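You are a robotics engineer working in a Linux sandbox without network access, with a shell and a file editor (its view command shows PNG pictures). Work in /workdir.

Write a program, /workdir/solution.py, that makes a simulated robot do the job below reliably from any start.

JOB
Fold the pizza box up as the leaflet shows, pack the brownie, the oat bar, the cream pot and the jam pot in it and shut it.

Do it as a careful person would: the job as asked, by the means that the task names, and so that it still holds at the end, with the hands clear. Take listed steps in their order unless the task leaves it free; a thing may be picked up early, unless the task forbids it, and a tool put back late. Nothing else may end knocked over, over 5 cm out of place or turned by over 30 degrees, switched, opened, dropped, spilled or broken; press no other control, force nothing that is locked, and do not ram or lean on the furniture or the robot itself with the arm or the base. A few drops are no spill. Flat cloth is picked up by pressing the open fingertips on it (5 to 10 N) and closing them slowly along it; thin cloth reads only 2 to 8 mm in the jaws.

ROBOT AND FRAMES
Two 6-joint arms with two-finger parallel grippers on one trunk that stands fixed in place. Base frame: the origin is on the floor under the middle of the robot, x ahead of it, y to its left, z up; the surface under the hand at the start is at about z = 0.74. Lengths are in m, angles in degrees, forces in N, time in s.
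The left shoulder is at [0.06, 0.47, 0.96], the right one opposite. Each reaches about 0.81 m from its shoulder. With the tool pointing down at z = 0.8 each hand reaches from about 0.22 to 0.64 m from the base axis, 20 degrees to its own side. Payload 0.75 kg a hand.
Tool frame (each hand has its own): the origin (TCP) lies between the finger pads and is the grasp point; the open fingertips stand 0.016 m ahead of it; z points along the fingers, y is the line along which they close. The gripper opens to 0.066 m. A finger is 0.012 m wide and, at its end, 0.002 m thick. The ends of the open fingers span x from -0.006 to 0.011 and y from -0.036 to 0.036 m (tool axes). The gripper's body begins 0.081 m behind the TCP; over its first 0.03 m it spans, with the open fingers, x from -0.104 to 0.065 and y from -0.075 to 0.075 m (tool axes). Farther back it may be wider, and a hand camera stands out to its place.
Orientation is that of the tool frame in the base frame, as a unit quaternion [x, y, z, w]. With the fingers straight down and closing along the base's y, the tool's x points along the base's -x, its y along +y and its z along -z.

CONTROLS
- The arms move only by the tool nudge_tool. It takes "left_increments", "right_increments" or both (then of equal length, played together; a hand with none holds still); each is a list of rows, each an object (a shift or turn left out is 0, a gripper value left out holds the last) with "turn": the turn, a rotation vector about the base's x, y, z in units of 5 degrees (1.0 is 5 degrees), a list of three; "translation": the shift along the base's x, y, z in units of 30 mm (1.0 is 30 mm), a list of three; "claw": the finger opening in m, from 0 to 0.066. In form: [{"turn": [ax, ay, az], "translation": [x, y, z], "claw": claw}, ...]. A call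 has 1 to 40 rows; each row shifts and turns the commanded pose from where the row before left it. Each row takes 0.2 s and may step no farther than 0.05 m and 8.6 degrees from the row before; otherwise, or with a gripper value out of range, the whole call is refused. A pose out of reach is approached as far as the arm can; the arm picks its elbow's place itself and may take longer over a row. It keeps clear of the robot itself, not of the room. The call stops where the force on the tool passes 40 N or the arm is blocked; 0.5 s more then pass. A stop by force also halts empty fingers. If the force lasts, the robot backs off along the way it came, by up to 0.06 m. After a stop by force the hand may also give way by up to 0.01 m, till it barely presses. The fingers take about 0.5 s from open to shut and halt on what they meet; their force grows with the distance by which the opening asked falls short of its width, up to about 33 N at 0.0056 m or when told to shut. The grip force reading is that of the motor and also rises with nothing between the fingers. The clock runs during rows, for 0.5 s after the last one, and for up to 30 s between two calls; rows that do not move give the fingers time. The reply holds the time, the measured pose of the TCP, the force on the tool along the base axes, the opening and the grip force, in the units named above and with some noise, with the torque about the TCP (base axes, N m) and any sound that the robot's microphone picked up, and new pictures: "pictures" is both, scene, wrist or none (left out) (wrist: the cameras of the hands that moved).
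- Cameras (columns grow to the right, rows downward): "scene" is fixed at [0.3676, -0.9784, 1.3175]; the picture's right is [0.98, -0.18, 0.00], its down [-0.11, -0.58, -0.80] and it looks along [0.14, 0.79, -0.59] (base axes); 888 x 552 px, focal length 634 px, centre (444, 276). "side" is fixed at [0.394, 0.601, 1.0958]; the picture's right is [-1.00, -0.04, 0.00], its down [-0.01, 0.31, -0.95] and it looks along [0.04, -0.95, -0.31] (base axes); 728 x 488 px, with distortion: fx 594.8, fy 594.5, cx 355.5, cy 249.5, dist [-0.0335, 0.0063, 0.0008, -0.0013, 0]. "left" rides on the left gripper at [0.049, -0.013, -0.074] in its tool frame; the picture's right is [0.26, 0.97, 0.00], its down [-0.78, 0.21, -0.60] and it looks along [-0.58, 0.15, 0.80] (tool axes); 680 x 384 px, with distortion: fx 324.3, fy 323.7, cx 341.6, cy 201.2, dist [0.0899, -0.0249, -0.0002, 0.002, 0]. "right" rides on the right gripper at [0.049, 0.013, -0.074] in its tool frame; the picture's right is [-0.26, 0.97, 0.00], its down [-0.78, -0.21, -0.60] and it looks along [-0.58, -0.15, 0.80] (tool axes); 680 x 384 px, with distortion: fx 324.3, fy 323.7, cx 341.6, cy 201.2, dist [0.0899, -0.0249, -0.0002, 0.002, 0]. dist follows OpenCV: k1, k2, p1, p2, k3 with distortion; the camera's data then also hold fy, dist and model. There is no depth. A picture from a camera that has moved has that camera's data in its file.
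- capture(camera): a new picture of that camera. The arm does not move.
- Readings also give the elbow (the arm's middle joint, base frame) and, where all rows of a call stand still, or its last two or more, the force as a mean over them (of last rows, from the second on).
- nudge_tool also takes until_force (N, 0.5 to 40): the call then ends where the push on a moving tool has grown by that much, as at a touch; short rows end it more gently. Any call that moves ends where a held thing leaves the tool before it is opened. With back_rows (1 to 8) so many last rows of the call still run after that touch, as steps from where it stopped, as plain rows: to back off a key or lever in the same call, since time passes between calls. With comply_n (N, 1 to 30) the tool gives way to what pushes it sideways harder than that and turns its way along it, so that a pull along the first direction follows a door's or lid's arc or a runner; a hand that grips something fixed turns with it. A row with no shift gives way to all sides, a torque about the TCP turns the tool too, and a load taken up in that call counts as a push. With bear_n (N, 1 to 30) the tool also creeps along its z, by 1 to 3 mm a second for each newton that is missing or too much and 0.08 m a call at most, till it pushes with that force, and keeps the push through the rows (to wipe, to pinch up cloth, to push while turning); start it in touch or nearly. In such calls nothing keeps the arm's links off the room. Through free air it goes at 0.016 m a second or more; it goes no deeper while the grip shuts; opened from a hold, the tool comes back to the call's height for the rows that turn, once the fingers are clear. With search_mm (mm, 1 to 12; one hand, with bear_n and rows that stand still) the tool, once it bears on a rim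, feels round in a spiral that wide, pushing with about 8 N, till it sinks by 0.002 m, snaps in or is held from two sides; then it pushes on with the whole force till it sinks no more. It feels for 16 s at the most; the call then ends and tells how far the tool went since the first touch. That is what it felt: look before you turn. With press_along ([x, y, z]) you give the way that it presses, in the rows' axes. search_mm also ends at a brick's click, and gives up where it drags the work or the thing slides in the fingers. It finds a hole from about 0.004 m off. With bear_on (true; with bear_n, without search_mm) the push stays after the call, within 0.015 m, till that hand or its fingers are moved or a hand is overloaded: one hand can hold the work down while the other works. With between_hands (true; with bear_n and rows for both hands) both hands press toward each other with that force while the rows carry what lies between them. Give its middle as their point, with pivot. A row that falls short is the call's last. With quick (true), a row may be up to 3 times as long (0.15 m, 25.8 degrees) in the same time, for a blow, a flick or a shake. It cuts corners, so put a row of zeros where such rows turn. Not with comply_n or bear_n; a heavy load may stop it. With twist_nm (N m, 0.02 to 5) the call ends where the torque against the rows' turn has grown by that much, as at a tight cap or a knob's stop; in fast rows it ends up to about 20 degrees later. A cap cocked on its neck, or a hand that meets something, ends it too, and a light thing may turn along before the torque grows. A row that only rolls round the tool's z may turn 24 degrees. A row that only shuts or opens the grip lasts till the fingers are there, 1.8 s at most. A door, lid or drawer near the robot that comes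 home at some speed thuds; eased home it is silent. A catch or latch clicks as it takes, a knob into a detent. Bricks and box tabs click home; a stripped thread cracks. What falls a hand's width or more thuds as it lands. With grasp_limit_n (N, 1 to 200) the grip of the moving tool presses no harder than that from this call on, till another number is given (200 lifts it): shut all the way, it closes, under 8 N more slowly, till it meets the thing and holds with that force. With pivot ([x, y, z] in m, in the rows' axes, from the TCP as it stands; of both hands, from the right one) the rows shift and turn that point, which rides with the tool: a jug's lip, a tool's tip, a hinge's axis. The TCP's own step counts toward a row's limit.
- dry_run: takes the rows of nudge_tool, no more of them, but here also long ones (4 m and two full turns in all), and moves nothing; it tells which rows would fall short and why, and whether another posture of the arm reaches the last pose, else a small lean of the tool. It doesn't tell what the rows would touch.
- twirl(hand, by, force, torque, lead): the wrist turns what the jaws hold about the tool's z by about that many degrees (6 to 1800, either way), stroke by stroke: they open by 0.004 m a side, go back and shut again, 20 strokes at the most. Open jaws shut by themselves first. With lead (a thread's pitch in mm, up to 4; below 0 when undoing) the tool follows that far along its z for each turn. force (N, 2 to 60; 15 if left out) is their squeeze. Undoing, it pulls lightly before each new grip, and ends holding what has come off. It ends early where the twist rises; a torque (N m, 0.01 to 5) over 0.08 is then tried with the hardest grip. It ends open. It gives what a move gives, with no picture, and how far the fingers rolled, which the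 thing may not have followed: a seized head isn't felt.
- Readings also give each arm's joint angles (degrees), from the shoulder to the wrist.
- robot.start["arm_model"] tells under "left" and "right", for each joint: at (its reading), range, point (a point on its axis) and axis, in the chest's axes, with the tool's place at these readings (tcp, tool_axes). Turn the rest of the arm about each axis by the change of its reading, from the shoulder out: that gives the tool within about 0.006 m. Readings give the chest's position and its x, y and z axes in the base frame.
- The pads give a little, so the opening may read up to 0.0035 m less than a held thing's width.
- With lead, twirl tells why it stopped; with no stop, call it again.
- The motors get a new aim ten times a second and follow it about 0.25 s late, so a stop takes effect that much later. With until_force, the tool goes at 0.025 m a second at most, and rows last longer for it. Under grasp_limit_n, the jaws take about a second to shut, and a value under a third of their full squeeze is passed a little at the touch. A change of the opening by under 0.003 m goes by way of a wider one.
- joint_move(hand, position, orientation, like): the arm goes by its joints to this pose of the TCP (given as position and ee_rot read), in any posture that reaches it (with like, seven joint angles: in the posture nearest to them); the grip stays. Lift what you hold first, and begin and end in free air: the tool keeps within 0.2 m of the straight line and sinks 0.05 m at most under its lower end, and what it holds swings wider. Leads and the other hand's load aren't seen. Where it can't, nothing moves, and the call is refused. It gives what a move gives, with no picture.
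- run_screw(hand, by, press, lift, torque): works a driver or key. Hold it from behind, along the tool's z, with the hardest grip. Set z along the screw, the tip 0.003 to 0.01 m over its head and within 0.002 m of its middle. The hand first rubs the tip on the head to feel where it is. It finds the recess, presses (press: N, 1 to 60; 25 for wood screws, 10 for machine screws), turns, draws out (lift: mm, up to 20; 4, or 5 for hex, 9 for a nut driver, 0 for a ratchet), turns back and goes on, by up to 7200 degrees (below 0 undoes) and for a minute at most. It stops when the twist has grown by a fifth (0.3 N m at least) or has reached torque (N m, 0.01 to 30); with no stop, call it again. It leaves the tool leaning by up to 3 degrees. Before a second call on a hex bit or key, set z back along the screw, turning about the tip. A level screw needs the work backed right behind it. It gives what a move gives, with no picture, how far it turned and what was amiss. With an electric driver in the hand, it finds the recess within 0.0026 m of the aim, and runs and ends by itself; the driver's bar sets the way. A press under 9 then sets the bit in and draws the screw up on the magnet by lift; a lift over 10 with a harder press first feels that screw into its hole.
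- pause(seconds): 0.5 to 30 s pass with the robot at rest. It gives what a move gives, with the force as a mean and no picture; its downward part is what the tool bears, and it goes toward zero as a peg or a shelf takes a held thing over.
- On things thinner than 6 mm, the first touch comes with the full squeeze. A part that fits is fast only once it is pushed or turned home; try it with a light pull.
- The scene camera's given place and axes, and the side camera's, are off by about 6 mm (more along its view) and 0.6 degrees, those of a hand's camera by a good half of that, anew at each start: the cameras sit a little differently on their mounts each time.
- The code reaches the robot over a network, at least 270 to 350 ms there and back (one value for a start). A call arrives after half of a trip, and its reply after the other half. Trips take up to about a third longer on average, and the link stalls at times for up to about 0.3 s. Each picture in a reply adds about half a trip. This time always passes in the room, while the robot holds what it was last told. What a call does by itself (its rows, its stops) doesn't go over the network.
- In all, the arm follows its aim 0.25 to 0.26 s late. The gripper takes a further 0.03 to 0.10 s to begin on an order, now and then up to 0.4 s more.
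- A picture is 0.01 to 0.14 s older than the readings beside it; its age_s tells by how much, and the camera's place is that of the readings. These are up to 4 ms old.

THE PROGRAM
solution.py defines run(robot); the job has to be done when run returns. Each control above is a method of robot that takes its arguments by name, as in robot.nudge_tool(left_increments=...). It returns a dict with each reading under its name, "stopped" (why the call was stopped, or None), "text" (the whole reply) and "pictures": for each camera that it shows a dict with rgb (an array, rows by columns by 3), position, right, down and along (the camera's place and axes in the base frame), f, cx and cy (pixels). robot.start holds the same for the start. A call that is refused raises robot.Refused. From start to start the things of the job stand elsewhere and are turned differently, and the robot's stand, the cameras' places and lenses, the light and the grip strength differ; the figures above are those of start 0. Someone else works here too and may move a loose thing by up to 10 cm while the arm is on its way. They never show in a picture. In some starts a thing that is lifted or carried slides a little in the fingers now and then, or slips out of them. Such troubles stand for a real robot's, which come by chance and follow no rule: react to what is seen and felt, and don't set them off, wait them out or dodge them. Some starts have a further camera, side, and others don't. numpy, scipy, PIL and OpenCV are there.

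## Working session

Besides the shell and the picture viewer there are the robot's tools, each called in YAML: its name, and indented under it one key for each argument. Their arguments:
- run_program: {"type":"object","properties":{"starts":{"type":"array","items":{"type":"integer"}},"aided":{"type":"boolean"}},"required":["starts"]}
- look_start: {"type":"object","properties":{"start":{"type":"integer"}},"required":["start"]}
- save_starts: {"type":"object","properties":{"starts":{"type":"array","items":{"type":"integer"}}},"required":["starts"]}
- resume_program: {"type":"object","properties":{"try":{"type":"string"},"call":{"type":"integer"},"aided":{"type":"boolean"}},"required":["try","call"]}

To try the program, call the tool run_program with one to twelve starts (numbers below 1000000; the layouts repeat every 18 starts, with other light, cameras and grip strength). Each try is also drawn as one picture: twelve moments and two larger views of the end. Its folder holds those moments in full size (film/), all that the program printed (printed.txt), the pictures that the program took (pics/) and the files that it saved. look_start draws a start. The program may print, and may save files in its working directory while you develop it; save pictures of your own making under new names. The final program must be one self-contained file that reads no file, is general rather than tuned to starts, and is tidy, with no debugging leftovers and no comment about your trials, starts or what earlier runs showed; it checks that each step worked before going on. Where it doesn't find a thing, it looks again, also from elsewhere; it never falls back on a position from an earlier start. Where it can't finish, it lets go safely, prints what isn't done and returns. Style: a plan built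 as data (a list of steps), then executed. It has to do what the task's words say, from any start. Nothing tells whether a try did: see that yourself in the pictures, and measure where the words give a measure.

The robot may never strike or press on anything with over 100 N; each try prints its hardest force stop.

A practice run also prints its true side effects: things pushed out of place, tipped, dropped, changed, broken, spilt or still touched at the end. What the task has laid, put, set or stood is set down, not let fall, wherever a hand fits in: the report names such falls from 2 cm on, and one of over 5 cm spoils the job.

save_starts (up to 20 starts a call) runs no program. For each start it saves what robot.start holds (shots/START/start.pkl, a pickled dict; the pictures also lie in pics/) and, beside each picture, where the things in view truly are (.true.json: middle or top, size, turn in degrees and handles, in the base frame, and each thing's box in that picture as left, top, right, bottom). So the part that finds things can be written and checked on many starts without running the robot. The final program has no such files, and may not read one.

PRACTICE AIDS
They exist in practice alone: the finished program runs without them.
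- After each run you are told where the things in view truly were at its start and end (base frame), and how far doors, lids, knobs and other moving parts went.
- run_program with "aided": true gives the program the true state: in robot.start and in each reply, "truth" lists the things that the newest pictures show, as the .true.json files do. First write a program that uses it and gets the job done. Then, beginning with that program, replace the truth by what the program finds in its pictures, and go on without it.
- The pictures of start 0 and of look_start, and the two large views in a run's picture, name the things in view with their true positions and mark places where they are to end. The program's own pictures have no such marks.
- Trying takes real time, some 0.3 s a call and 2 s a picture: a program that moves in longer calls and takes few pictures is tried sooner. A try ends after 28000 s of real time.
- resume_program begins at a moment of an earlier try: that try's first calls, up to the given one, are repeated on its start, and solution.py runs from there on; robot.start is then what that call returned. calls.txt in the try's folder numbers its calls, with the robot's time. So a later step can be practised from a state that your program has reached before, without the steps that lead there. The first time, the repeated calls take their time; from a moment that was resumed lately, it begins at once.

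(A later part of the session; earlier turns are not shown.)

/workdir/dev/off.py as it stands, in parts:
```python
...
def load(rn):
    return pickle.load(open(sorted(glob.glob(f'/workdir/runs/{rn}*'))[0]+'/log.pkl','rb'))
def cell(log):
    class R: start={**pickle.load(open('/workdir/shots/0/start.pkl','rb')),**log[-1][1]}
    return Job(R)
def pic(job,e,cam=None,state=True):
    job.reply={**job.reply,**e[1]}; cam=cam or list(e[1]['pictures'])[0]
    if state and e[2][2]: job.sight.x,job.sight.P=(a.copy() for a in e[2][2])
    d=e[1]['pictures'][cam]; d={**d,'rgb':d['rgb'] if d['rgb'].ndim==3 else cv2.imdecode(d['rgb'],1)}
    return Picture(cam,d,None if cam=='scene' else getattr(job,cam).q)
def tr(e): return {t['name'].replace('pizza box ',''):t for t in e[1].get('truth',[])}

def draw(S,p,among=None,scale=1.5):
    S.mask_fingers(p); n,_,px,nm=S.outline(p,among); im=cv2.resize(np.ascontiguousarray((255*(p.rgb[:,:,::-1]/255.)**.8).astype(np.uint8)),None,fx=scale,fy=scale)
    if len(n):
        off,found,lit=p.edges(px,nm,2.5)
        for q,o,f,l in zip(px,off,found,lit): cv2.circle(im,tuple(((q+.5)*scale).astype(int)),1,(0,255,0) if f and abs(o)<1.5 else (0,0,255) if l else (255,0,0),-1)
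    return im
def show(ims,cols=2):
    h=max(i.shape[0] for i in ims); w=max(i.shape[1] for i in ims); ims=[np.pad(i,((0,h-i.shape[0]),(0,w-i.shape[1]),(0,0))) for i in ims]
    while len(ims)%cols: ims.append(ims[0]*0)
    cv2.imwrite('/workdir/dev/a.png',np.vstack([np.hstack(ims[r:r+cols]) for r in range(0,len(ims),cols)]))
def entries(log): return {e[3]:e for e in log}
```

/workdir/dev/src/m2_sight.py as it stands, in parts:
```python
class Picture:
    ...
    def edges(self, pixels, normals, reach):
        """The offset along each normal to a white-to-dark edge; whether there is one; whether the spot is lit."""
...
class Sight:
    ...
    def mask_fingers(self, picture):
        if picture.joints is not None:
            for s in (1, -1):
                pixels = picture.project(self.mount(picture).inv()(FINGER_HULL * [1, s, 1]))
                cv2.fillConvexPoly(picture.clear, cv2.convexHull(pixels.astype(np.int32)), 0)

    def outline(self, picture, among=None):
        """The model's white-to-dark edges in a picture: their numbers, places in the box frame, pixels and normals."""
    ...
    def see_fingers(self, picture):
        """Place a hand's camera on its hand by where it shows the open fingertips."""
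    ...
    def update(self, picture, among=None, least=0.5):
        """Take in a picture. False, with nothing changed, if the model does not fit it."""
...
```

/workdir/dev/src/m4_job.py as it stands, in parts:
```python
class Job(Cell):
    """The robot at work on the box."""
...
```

resume_program:
  try: "074_start0"
  call: 581
  aided: true

```text
start 0: the program ran to its end; ended at 1275 s after 60 calls; force stops 0; side effects: none; picture: runs/075_start0/film.png
truly, at the start (base frame, m): pizza box middle [0.462, -0.25, 0.741], turned 169.0 degrees; brownie middle [0.557, 0.09, 0.757], turned -98.0 degrees; pizza box inside top [0.462, -0.252, 0.743], turned 169.0 degrees; oat bar middle [0.535, 0.0, 0.755], turned -15.0 degrees; cream pot middle [0.449, 0.113, 0.755], turned -102.0 degrees; jam pot middle [0.431, 0.025, 0.755], turned -102.0 degrees; pizza box right side middle [0.356, -0.23, 0.741], turned to 0.0 degrees (shut 90.0, open 0.0); pizza box right front ear middle [0.378, -0.116, 0.741], turned to -0.0 degrees (shut 90.0, open 0.0); pizza box front wall middle [0.484, -0.139, 0.741], turned to -0.0 degrees (shut 90.0, open 0.0); pizza box wall top middle [0.488, -0.114, 0.741], turned to 0.0 degrees (shut 90.0, open 0.0); pizza box right back ear middle [0.335, -0.34, 0.741], turned to 0.0 degrees (shut 90.0, open 0.0); pizza box back wall middle [0.441, -0.361, 0.741], turned to -0.0 degrees (shut 90.0, open 0.0); pizza box inner wall middle [0.493, -0.09, 0.741], turned to 0.0 degrees (shut 90.0, open 0.0); snack tray middle [0.494, 0.057, 0.742], turned -102.0 degrees; pizza box left side middle [0.569, -0.27, 0.741], turned to 0.0 degrees (shut 90.0, open 0.0); pizza box left front ear middle [0.59, -0.157, 0.741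], turned to -0.0 degrees (shut 90.0, open 0.0)
truly, at the end (base frame, m): pizza box middle [0.408, -0.206, 0.741], turned -176.0 degrees; brownie middle [0.557, 0.09, 0.757], turned -98.0 degrees; pizza box inside top [0.409, -0.208, 0.743], turned -176.0 degrees; oat bar middle [0.535, 0.0, 0.755], turned -15.0 degrees; cream pot middle [0.449, 0.113, 0.755], turned -102.0 degrees; jam pot middle [0.431, 0.025, 0.755], turned -102.0 degrees; pizza box lid flap middle [0.425, -0.435, 0.913], turned to 72.2 degrees (shut 90.0, open 0.0); pizza box right lid wing middle [0.341, -0.383, 0.846], turned to 98.7 degrees (shut 90.0, open 0.0); pizza box lid middle [0.421, -0.388, 0.833], turned to 12.0 degrees (shut 90.0, open 0.0); pizza box left lid wing middle [0.502, -0.371, 0.846], turned to 90.8 degrees (shut 90.0, open 0.0); pizza box back wall middle [0.416, -0.314, 0.755], turned to 37.3 degrees (shut 90.0, open 0.0); pizza box right back ear middle [0.353, -0.299, 0.763], turned to 87.8 degrees (shut 90.0, open 0.0); pizza box left back ear middle [0.477, -0.29, 0.763], turned to 88.6 degrees (shut 90.0, open 0.0); pizza box right side middle [0.322, -0.212, 0.763], turned to 89.9 degrees (shut 90.0, open 0.0); pizza box left side middle [0.495, -0.2, 0.763], turned to 89.5 degrees (shut 90.0, open 0.0); pizza box wall top middle [0.402, -0.118, 0.784], turned to 92.6 degrees (shut 90.0, open 0.0)
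truly, parts that move: pizza box right side turns from 90 (shut) to 0 (open) degrees: 0 at the start, 0 to 90 on the way, 89.9 at the end; pizza box right front ear turns from 90 (shut) to 0 (open) degrees: -0 at the start, -0 to 89.6 on the way, 89.5 at the end; pizza box front wall turns from 90 (shut) to 0 (open) degrees: -0 at the start, -0 to 90.5 on the way, 89.3 at the end; pizza box wall top turns from 90 (shut) to 0 (open) degrees: 0 at the start, 0 to 92.6 on the way, 92.6 at the end; pizza box right back ear turns from 90 (shut) to 0 (open) degrees: 0 at the start, 0 to 148.1 on the way, 87.8 at the end; pizza box back wall turns from 90 (shut) to 0 (open) degrees: -0 at the start, -0.5 to 90.6 on the way, 37.3 at the end; pizza box inner wall turns from 90 (shut) to 0 (open) degrees: 0 at the start, 0 to 98.5 on the way, 86.5 at the end; pizza box left side turns from 90 (shut) to 0 (open) degrees: 0 at the start, 0 to 89.5 on the way, 89.5 at the end
  see 589 keep_  RS=89/90 box=[ 410. -207.  184.] e=[-0.3  0.6] t=1150
MARK 589 keep_ t=1150
MARK 605 hold_ t=1185
  see 608 lift_  WT=81/90 IW=99/89 box=[ 414. -212.  184.] e=[ 3.5 -4. ] t=1190
FW=90 IW=87 LBE=88 LFE=90 LW=90 LS=89 lid=10 LF=72 RBE=88 RFE=90 RW=99 RS=90 WT=92 box=[ 410. -206.  742.] -175.0 tilt=1
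  see 617 lift_  WT=81/92 IW=99/87 BW=22/-0 box=[ 413. -211.  184.] e=[ 4.3 -4.3] t=1213
MARK 617 lift_ t=1213
BW=91 FW=89 IW=87 LBE=88 LFE=90 LW=91 LS=90 lid=32 LF=72 RBE=88 RFE=90 RW=99 RS=90 WT=92 box=[ 409. -206.  742.] -176.0 tilt=0
  see 629 raise RETRY WT=81/92 IW=99/86 BW=36/38 box=[ 412. -212.  184.] e=[ 3.4 -5.8] t=1250
MARK 629 raise t=1250
MARK 632 let_g t=1259
TROUBLE 641 let_g the box cannot be made out
END BW=37 FW=89 IW=86 LBE=89 LFE=90 LW=91 LS=90 lid=12 LF=72 RBE=88 RFE=90 RW=99 RS=90 WT=93 box=[ 408. -206.  741.] -176.0 tilt=0
```

```bash
cd /workdir/dev; cat > t13.py <<'E'
from off import *
log=load(sys.argv[1]); job=cell(log); E=entries(log); S=job.sight; ims=[]
lo,hi=int(sys.argv[2]),int(sys.argv[3]); showing=[int(a) for a in sys.argv[4:]]
ns=[n for n in sorted(E) if lo<=n<=hi and E[n][1].get('pictures')]
for n in ns:
    e=E[n]; p=pic(job,e); t=tr(e); b=t.get('pizza box')
    S.mask_fingers(p); k,_,px,nm=S.outline(p); o,f,l=p.edges(px,nm,2.5) if len(k) else (np.zeros(0),)*3
    print(n,e[0],p.camera,'pre',S['box'],'err',S['box'][:2]-np.array(b['centre'][:2])*1000 if b else None,'n',len(k),'lit',l.sum(),'near',(f&(abs(o)<1.5)).sum() if len(k) else 0,'L',S['left joints'],S['left foot'])
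    if n in showing: ims.append(draw(S,p,scale=1.0 if p.camera=='scene' else 1.3))
if ims: show(ims)
E
python t13.py 075 585 641 591 593 595 597 607 608 633 634
```

```text
588 keep_ scene pre [ 410.  -205.   740.3  185. ] err [0. 3.] n 370 lit 340 near 92 L [0. 0. 0. 0. 0. 0.] [0. 0. 0.]
589 keep_ right pre [ 410.  -205.   740.3  185. ] err [0. 3.] n 123 lit 93 near 15 L [0. 0. 0. 0. 0. 0.] [0. 0. 0.]
592 keep_ left pre [ 409.7 -207.4  740.3  184.4] err [-0.3  0.6] n 326 lit 289 near 22 L [0. 0. 0. 0. 0. 0.] [0. 0. 0.]
594 keep_ left pre [ 409.7 -209.   740.2  184.3] err [-0.3 -1. ] n 275 lit 232 near 10 L [-0.3 -1.  -0.4  3.4 -0.5 -0.4] [0.1 1.9 0.9]
596 keep_ left pre [ 413.1 -211.7  739.8  183.9] err [ 3.1 -3.7] n 398 lit 245 near 14 L [-1.  -0.7  0.4  3.6 -1.7 -1.7] [-1.2  3.   2.8]
598 keep_ left pre [ 413.9 -211.9  740.4  183.8] err [ 3.9 -3.9] n 429 lit 295 near 17 L [-0.9 -0.6 -0.3  3.5 -1.2 -1.7] [-1.5  2.8 -0.3]
600 hold_ left pre [ 414.3 -211.6  740.9  183.8] err [ 4.3 -3.6] n 145 lit 132 near 1 L [-1.1 -0.6 -0.4  3.6 -0.6 -1.9] [-1.4  2.  -2.8]
607 lift_ scene pre [ 415.  -211.3  740.9  183.9] err [ 5.  -3.3] n 367 lit 314 near 195 L [-1.1 -0.7 -0.4  3.6 -0.6 -1.9] [-1.4  2.1 -2.7]
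608 lift_ right pre [ 415.  -211.3  740.9  183.9] err [ 5.  -3.3] n 114 lit 72 near 22 L [-1.1 -0.7 -0.4  3.6 -0.6 -1.9] [-1.4  2.1 -2.7]
612 lift_ scene pre [ 413.5 -212.   740.9  183.8] err [ 3.5 -6. ] n 363 lit 339 near 10 L [-1.1 -0.7 -0.5  3.6 -0.6 -1.8] [-1.4  2.1 -2.9]
616 lift_ scene pre [ 413.5 -212.   740.9  183.8] err [ 4.5 -5. ] n 363 lit 301 near 86 L [-1.1 -0.7 -0.5  3.6 -0.6 -1.8] [-1.4  2.1 -2.9]
617 lift_ right pre [ 413.5 -212.   740.9  183.8] err [ 4.5 -5. ] n 94 lit 79 near 4 L [-1.1 -0.7 -0.5  3.6 -0.6 -1.8] [-1.4  2.1 -2.9]
622 raise scene pre [ 413.3 -211.3  740.9  184. ] err [ 4.3 -5.3] n 350 lit 335 near 12 L [-1.1 -0.7 -0.5  3.6 -0.6 -1.8] [-1.3  2.1 -2.9]
625 raise scene pre [ 413.3 -211.3  740.9  184. ] err [ 4.3 -5.3] n 251 lit 97 near 25 L [-1.1 -0.7 -0.5  3.6 -0.6 -1.8] [-1.3  2.1 -2.9]
626 raise right pre [ 413.3 -211.3  740.9  184. ] err [ 4.3 -5.3] n 174 lit 114 near 1 L [-1.1 -0.7 -0.5  3.6 -0.6 -1.8] [-1.3  2.1 -2.9]
628 raise scene pre [ 413.3 -211.3  740.9  184. ] err [ 4.3 -5.3] n 151 lit 138 near 46 L [-1.1 -0.7 -0.5  3.6 -0.6 -1.8] [-1.3  2.1 -2.9]
629 raise right pre [ 413.3 -211.3  740.9  184. ] err [ 4.3 -5.3] n 221 lit 167 near 28 L [-1.1 -0.7 -0.5  3.6 -0.6 -1.8] [-1.3  2.1 -2.9]
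633 let_g scene pre [ 412.4 -211.8  740.9  183.7] err [ 4.4 -5.8] n 239 lit 174 near 76 L [-1.1 -0.7 -0.5  3.6 -0.6 -1.8] [-1.3  2.1 -2.9]
634 let_g right pre [ 412.4 -211.8  740.9  183.7] err [ 4.4 -5.8] n 219 lit 169 near 48 L [-1.1 -0.7 -0.5  3.6 -0.6 -1.8] [-1.3  2.1 -2.9]
636 let_g scene pre [ 411.6 -211.4  740.9  183.7] err [ 3.6 -5.4] n 239 lit 174 near 71 L [-1.1 -0.7 -0.5  3.6 -0.6 -1.8] [-1.3  2.1 -2.9]
637 let_g right pre [ 411.6 -211.4  740.9  183.7] err [ 3.6 -5.4] n 223 lit 175 near 79 L [-1.1 -0.7 -0.5  3.6 -0.6 -1.8] [-1.3  2.1 -2.9]
639 let_g scene pre [ 412.  -211.5  740.9  183.7] err [ 4.  -5.5] n 239 lit 174 near 72 L [-1.1 -0.7 -0.5  3.6 -0.6 -1.8] [-1.3  2.1 -2.9]
640 let_g right pre [ 412.  -211.5  740.9  183.7] err [ 4.  -5.5] n 225 lit 192 near 14 L [-1.1 -0.7 -0.5  3.6 -0.6 -1.8] [-1.3  2.1 -2.9]
```

View /workdir/dev/a.png

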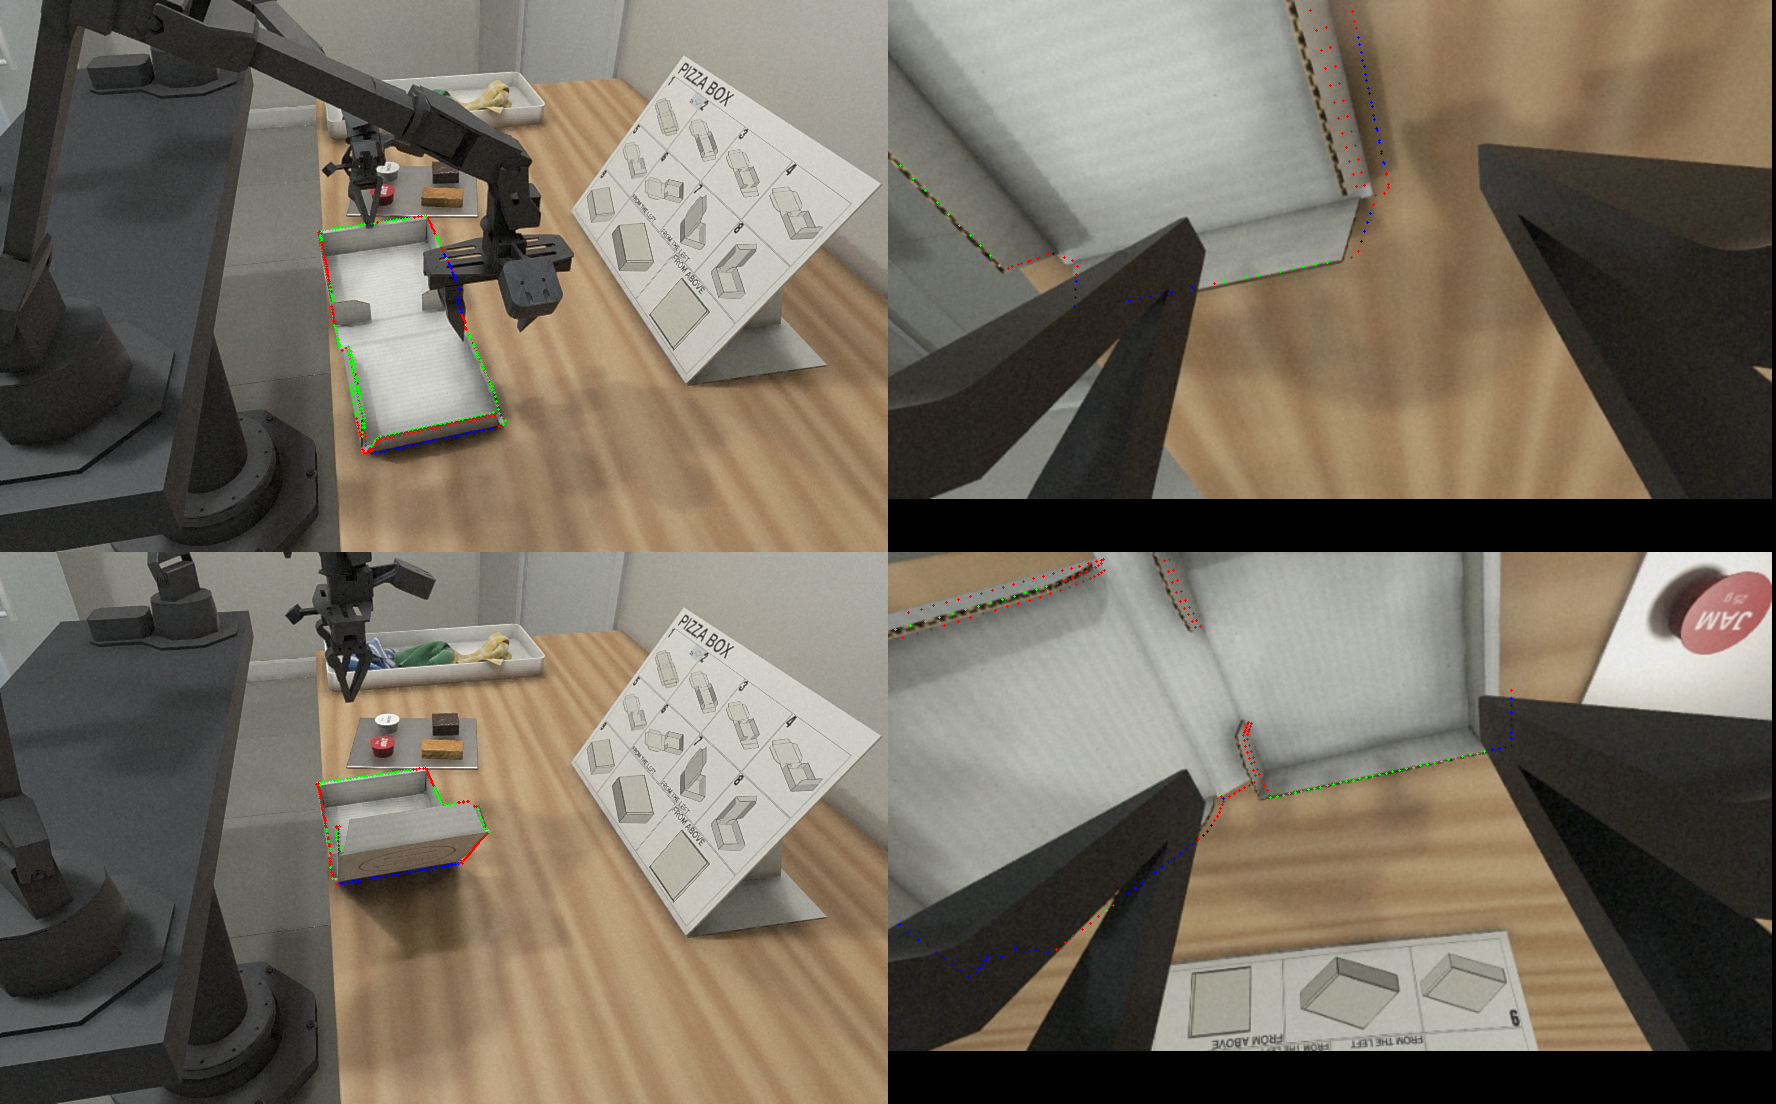

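```bash
cd /workdir/dev; cat > t14.py <<'E'
from off import *
log=load('075'); job=cell(log); E=entries(log); S=job.sight; ims=[]
for k,n in enumerate((592,594,596,598)):
    p=pic(job,E[n],state=k==0); a=S.see_fingers(p); ok=S.update(p)
    print(n,a,ok,S.match,S['box'],S['left joints'],S['left foot'],S['left sag'].round(2),S['left'],S['shake'].round(2),p.joints, 'R',S['right foot'],S['right joints'],S['scene'])
    ims.append(draw(S,p,scale=1.3))
show(ims)
print(np.sqrt(np.diag(S.P))[S.index['box']])
E
python t14.py
```

```text
592 False True (np.float64(0.6842105263157895), np.int64(247)) [ 408.7 -209.   740.5  184.5] [-0.4  0.1  0.3  3.4  0.4 -0.8] [ 0.7  2.5 -0.6] [ 0.   0.1  0.  -0.3 -0.3  0. ] [ 1.2 -0.8 -0.8 -0.1 -0.1 -0.1] [ 0. -0. -0. -0. -0. -0.] [ 29.3 -15.6 113.2   0.5  81.4  29.5] R [ 1.8 -3.1 -1. ] [-0.1 -1.6  1.4  1.6 -0.9 -0.7] [-5.6 -0.3  1.8 -0.3 -0.2  0.1]
594 False False (np.float64(0.3817204301075269), np.int64(71)) [ 408.7 -209.   740.5  184.5] [-0.4  0.1  0.3  3.4  0.4 -0.8] [ 0.7  2.5 -0.6] [ 0.   0.1  0.  -0.3 -0.3  0. ] [ 1.2 -0.8 -0.8 -0.1 -0.1 -0.1] [0. 0. 0. 0. 0. 0.] [ 29.3 -15.6 113.2   0.5  81.4  29.5] R [ 1.8 -3.1 -1. ] [-0.1 -1.6  1.4  1.6 -0.9 -0.7] [-5.6 -0.3  1.8 -0.3 -0.2  0.1]
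596 False True (np.float64(0.594488188976378), np.int64(151)) [ 409.4 -212.3  740.2  184.4] [-0.9 -0.6  0.2  3.   1.9 -0.6] [0.6 6.4 0.7] [ 0.   0.1  0.  -0.3 -0.4  0. ] [-5.4  6.7  7.4 -0.6 -0.6 -0.1] [ 0.1  0.1  0.1 -0.1  0.1 -0.1] [ 29.3 -15.6 113.2   0.5  81.4  29.5] R [ 2.  -5.8 -1.3] [-0.2 -1.6  1.4  1.6 -0.9 -0.7] [-5.5  1.8 -0.7 -0.3 -0.2  0.2]
598 False False (np.float64(0.11357340720221606), np.int64(41)) [ 409.4 -212.3  740.2  184.4] [-0.9 -0.6  0.2  3.   1.9 -0.6] [0.6 6.4 0.7] [ 0.   0.1  0.  -0.3 -0.4  0. ] [-5.4  6.7  7.4 -0.6 -0.6 -0.1] [0. 0. 0. 0. 0. 0.] [ 29.3 -15.6 113.2   0.5  81.4  29.5] R [ 2.  -5.8 -1.3] [-0.2 -1.6  1.4  1.6 -0.9 -0.7] [-5.5  1.8 -0.7 -0.3 -0.2  0.2]
[3.3 3.3 1.7 0.3]<string>:25: RuntimeWarning: invalid value encountered in divide
```

View /workdir/dev/a.png

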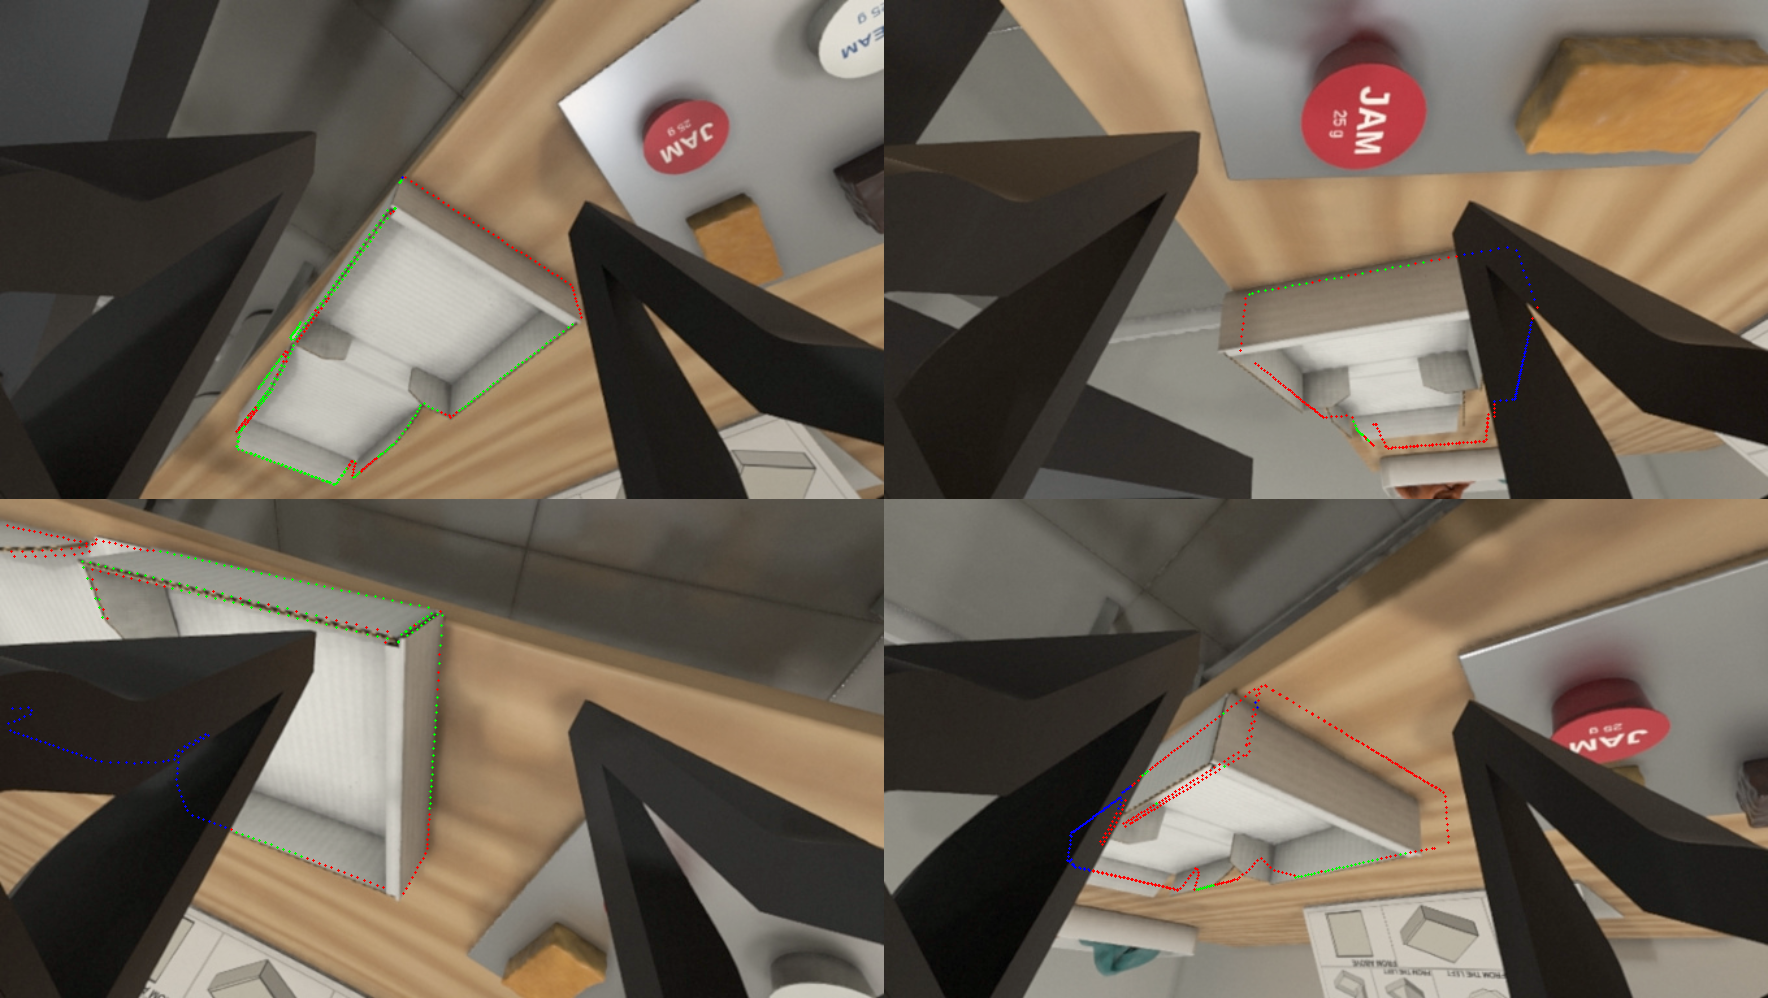

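```bash
cd /workdir/dev; python - <<'E'
s=open('off.py').read()
s=s.replace("""    return Job(R)
""","""    job=Job(R); job.log=log; return job
""")
s=s.replace("""    job.reply={**job.reply,**e[1]}; cam=""","""    for k in job.log[:-1]:
        if k[3]<=e[3]: job.reply={**job.reply,**k[1]}
    cam=""")
open('off.py','w').write(s)
E
python t14.py
```

```text
592 False True (np.float64(0.7463976945244957), np.int64(259)) [ 409.7 -209.   740.2  184.3] [-0.4 -1.  -0.4  3.5 -0.4 -0.5] [0.2 1.9 0.9] [ 0.   0.1 -0.  -0.2 -0.3  0. ] [ 0.7 -0.3 -2.5 -0.  -0.1 -0.1] [ 0. -0. -0. -0. -0. -0.] [63.4 41.5 47.1  0.5 91.4 -2.1] R [ 2.4 -2.5 -1.3] [-0.2 -1.6  1.4  1.6 -0.9 -0.7] [-5.9 -0.1  1.9 -0.3 -0.1  0.2]
594 True True (np.float64(0.6649746192893401), np.int64(131)) [ 413.  -211.7  739.8  183.9] [-1.  -0.7  0.4  3.6 -1.7 -1.7] [-1.1  3.   2.8] [ 0.   0.1  0.  -0.2 -0.3  0. ] [-1.2  3.7 -3.2 -0.   0.1 -0.1] [-0.  -0.1 -0.   0.   0.  -0. ] [ 44.7  38.7  77.6  15.1  52.6 -80.9] R [ 3.8 -2.7 -1.6] [-0.6 -1.5  1.4  1.6 -0.9 -0.7] [-7.5  1.8  0.  -0.3  0.2  0.4]
596 False True (np.float64(0.7974683544303798), np.int64(189)) [ 413.9 -211.9  740.4  183.8] [-0.9 -0.6 -0.3  3.5 -1.2 -1.7] [-1.4  2.9 -0.2] [ 0.   0.1 -0.  -0.4 -0.3  0. ] [-1.3  4.  -3.2  0.2  0.1 -0.1] [-0.2 -0.1  0.   0.1 -0.1  0. ] [64.4 41.3 68.5  7.2 51.6 52.9] R [ 4.2 -2.4 -1.1] [-0.7 -1.6  1.4  1.6 -0.9 -0.7] [-7.8  1.5 -0.5 -0.3  0.3  0.5]
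598 False True (np.float64(0.6963562753036437), np.int64(172)) [ 414.2 -211.7  740.8  183.8] [-1.1 -0.6 -0.5  3.7 -0.6 -1.9] [-1.4  2.1 -2.6] [ 0.   0.  -0.  -0.4 -0.1  0. ] [-1.4  4.1 -3.2  0.3  0.2 -0.1] [ 0.1  0.   0.   0.   0.1 -0. ] [ 68.6  30.4  94.8 -15.8  33.8  22.2] R [ 4.2 -1.8 -0.6] [-0.8 -1.6  1.4  1.6 -0.9 -0.7] [-8.4  1.  -0.6 -0.3  0.3  0.5]
[2.8 3.  1.7 0.3]
```

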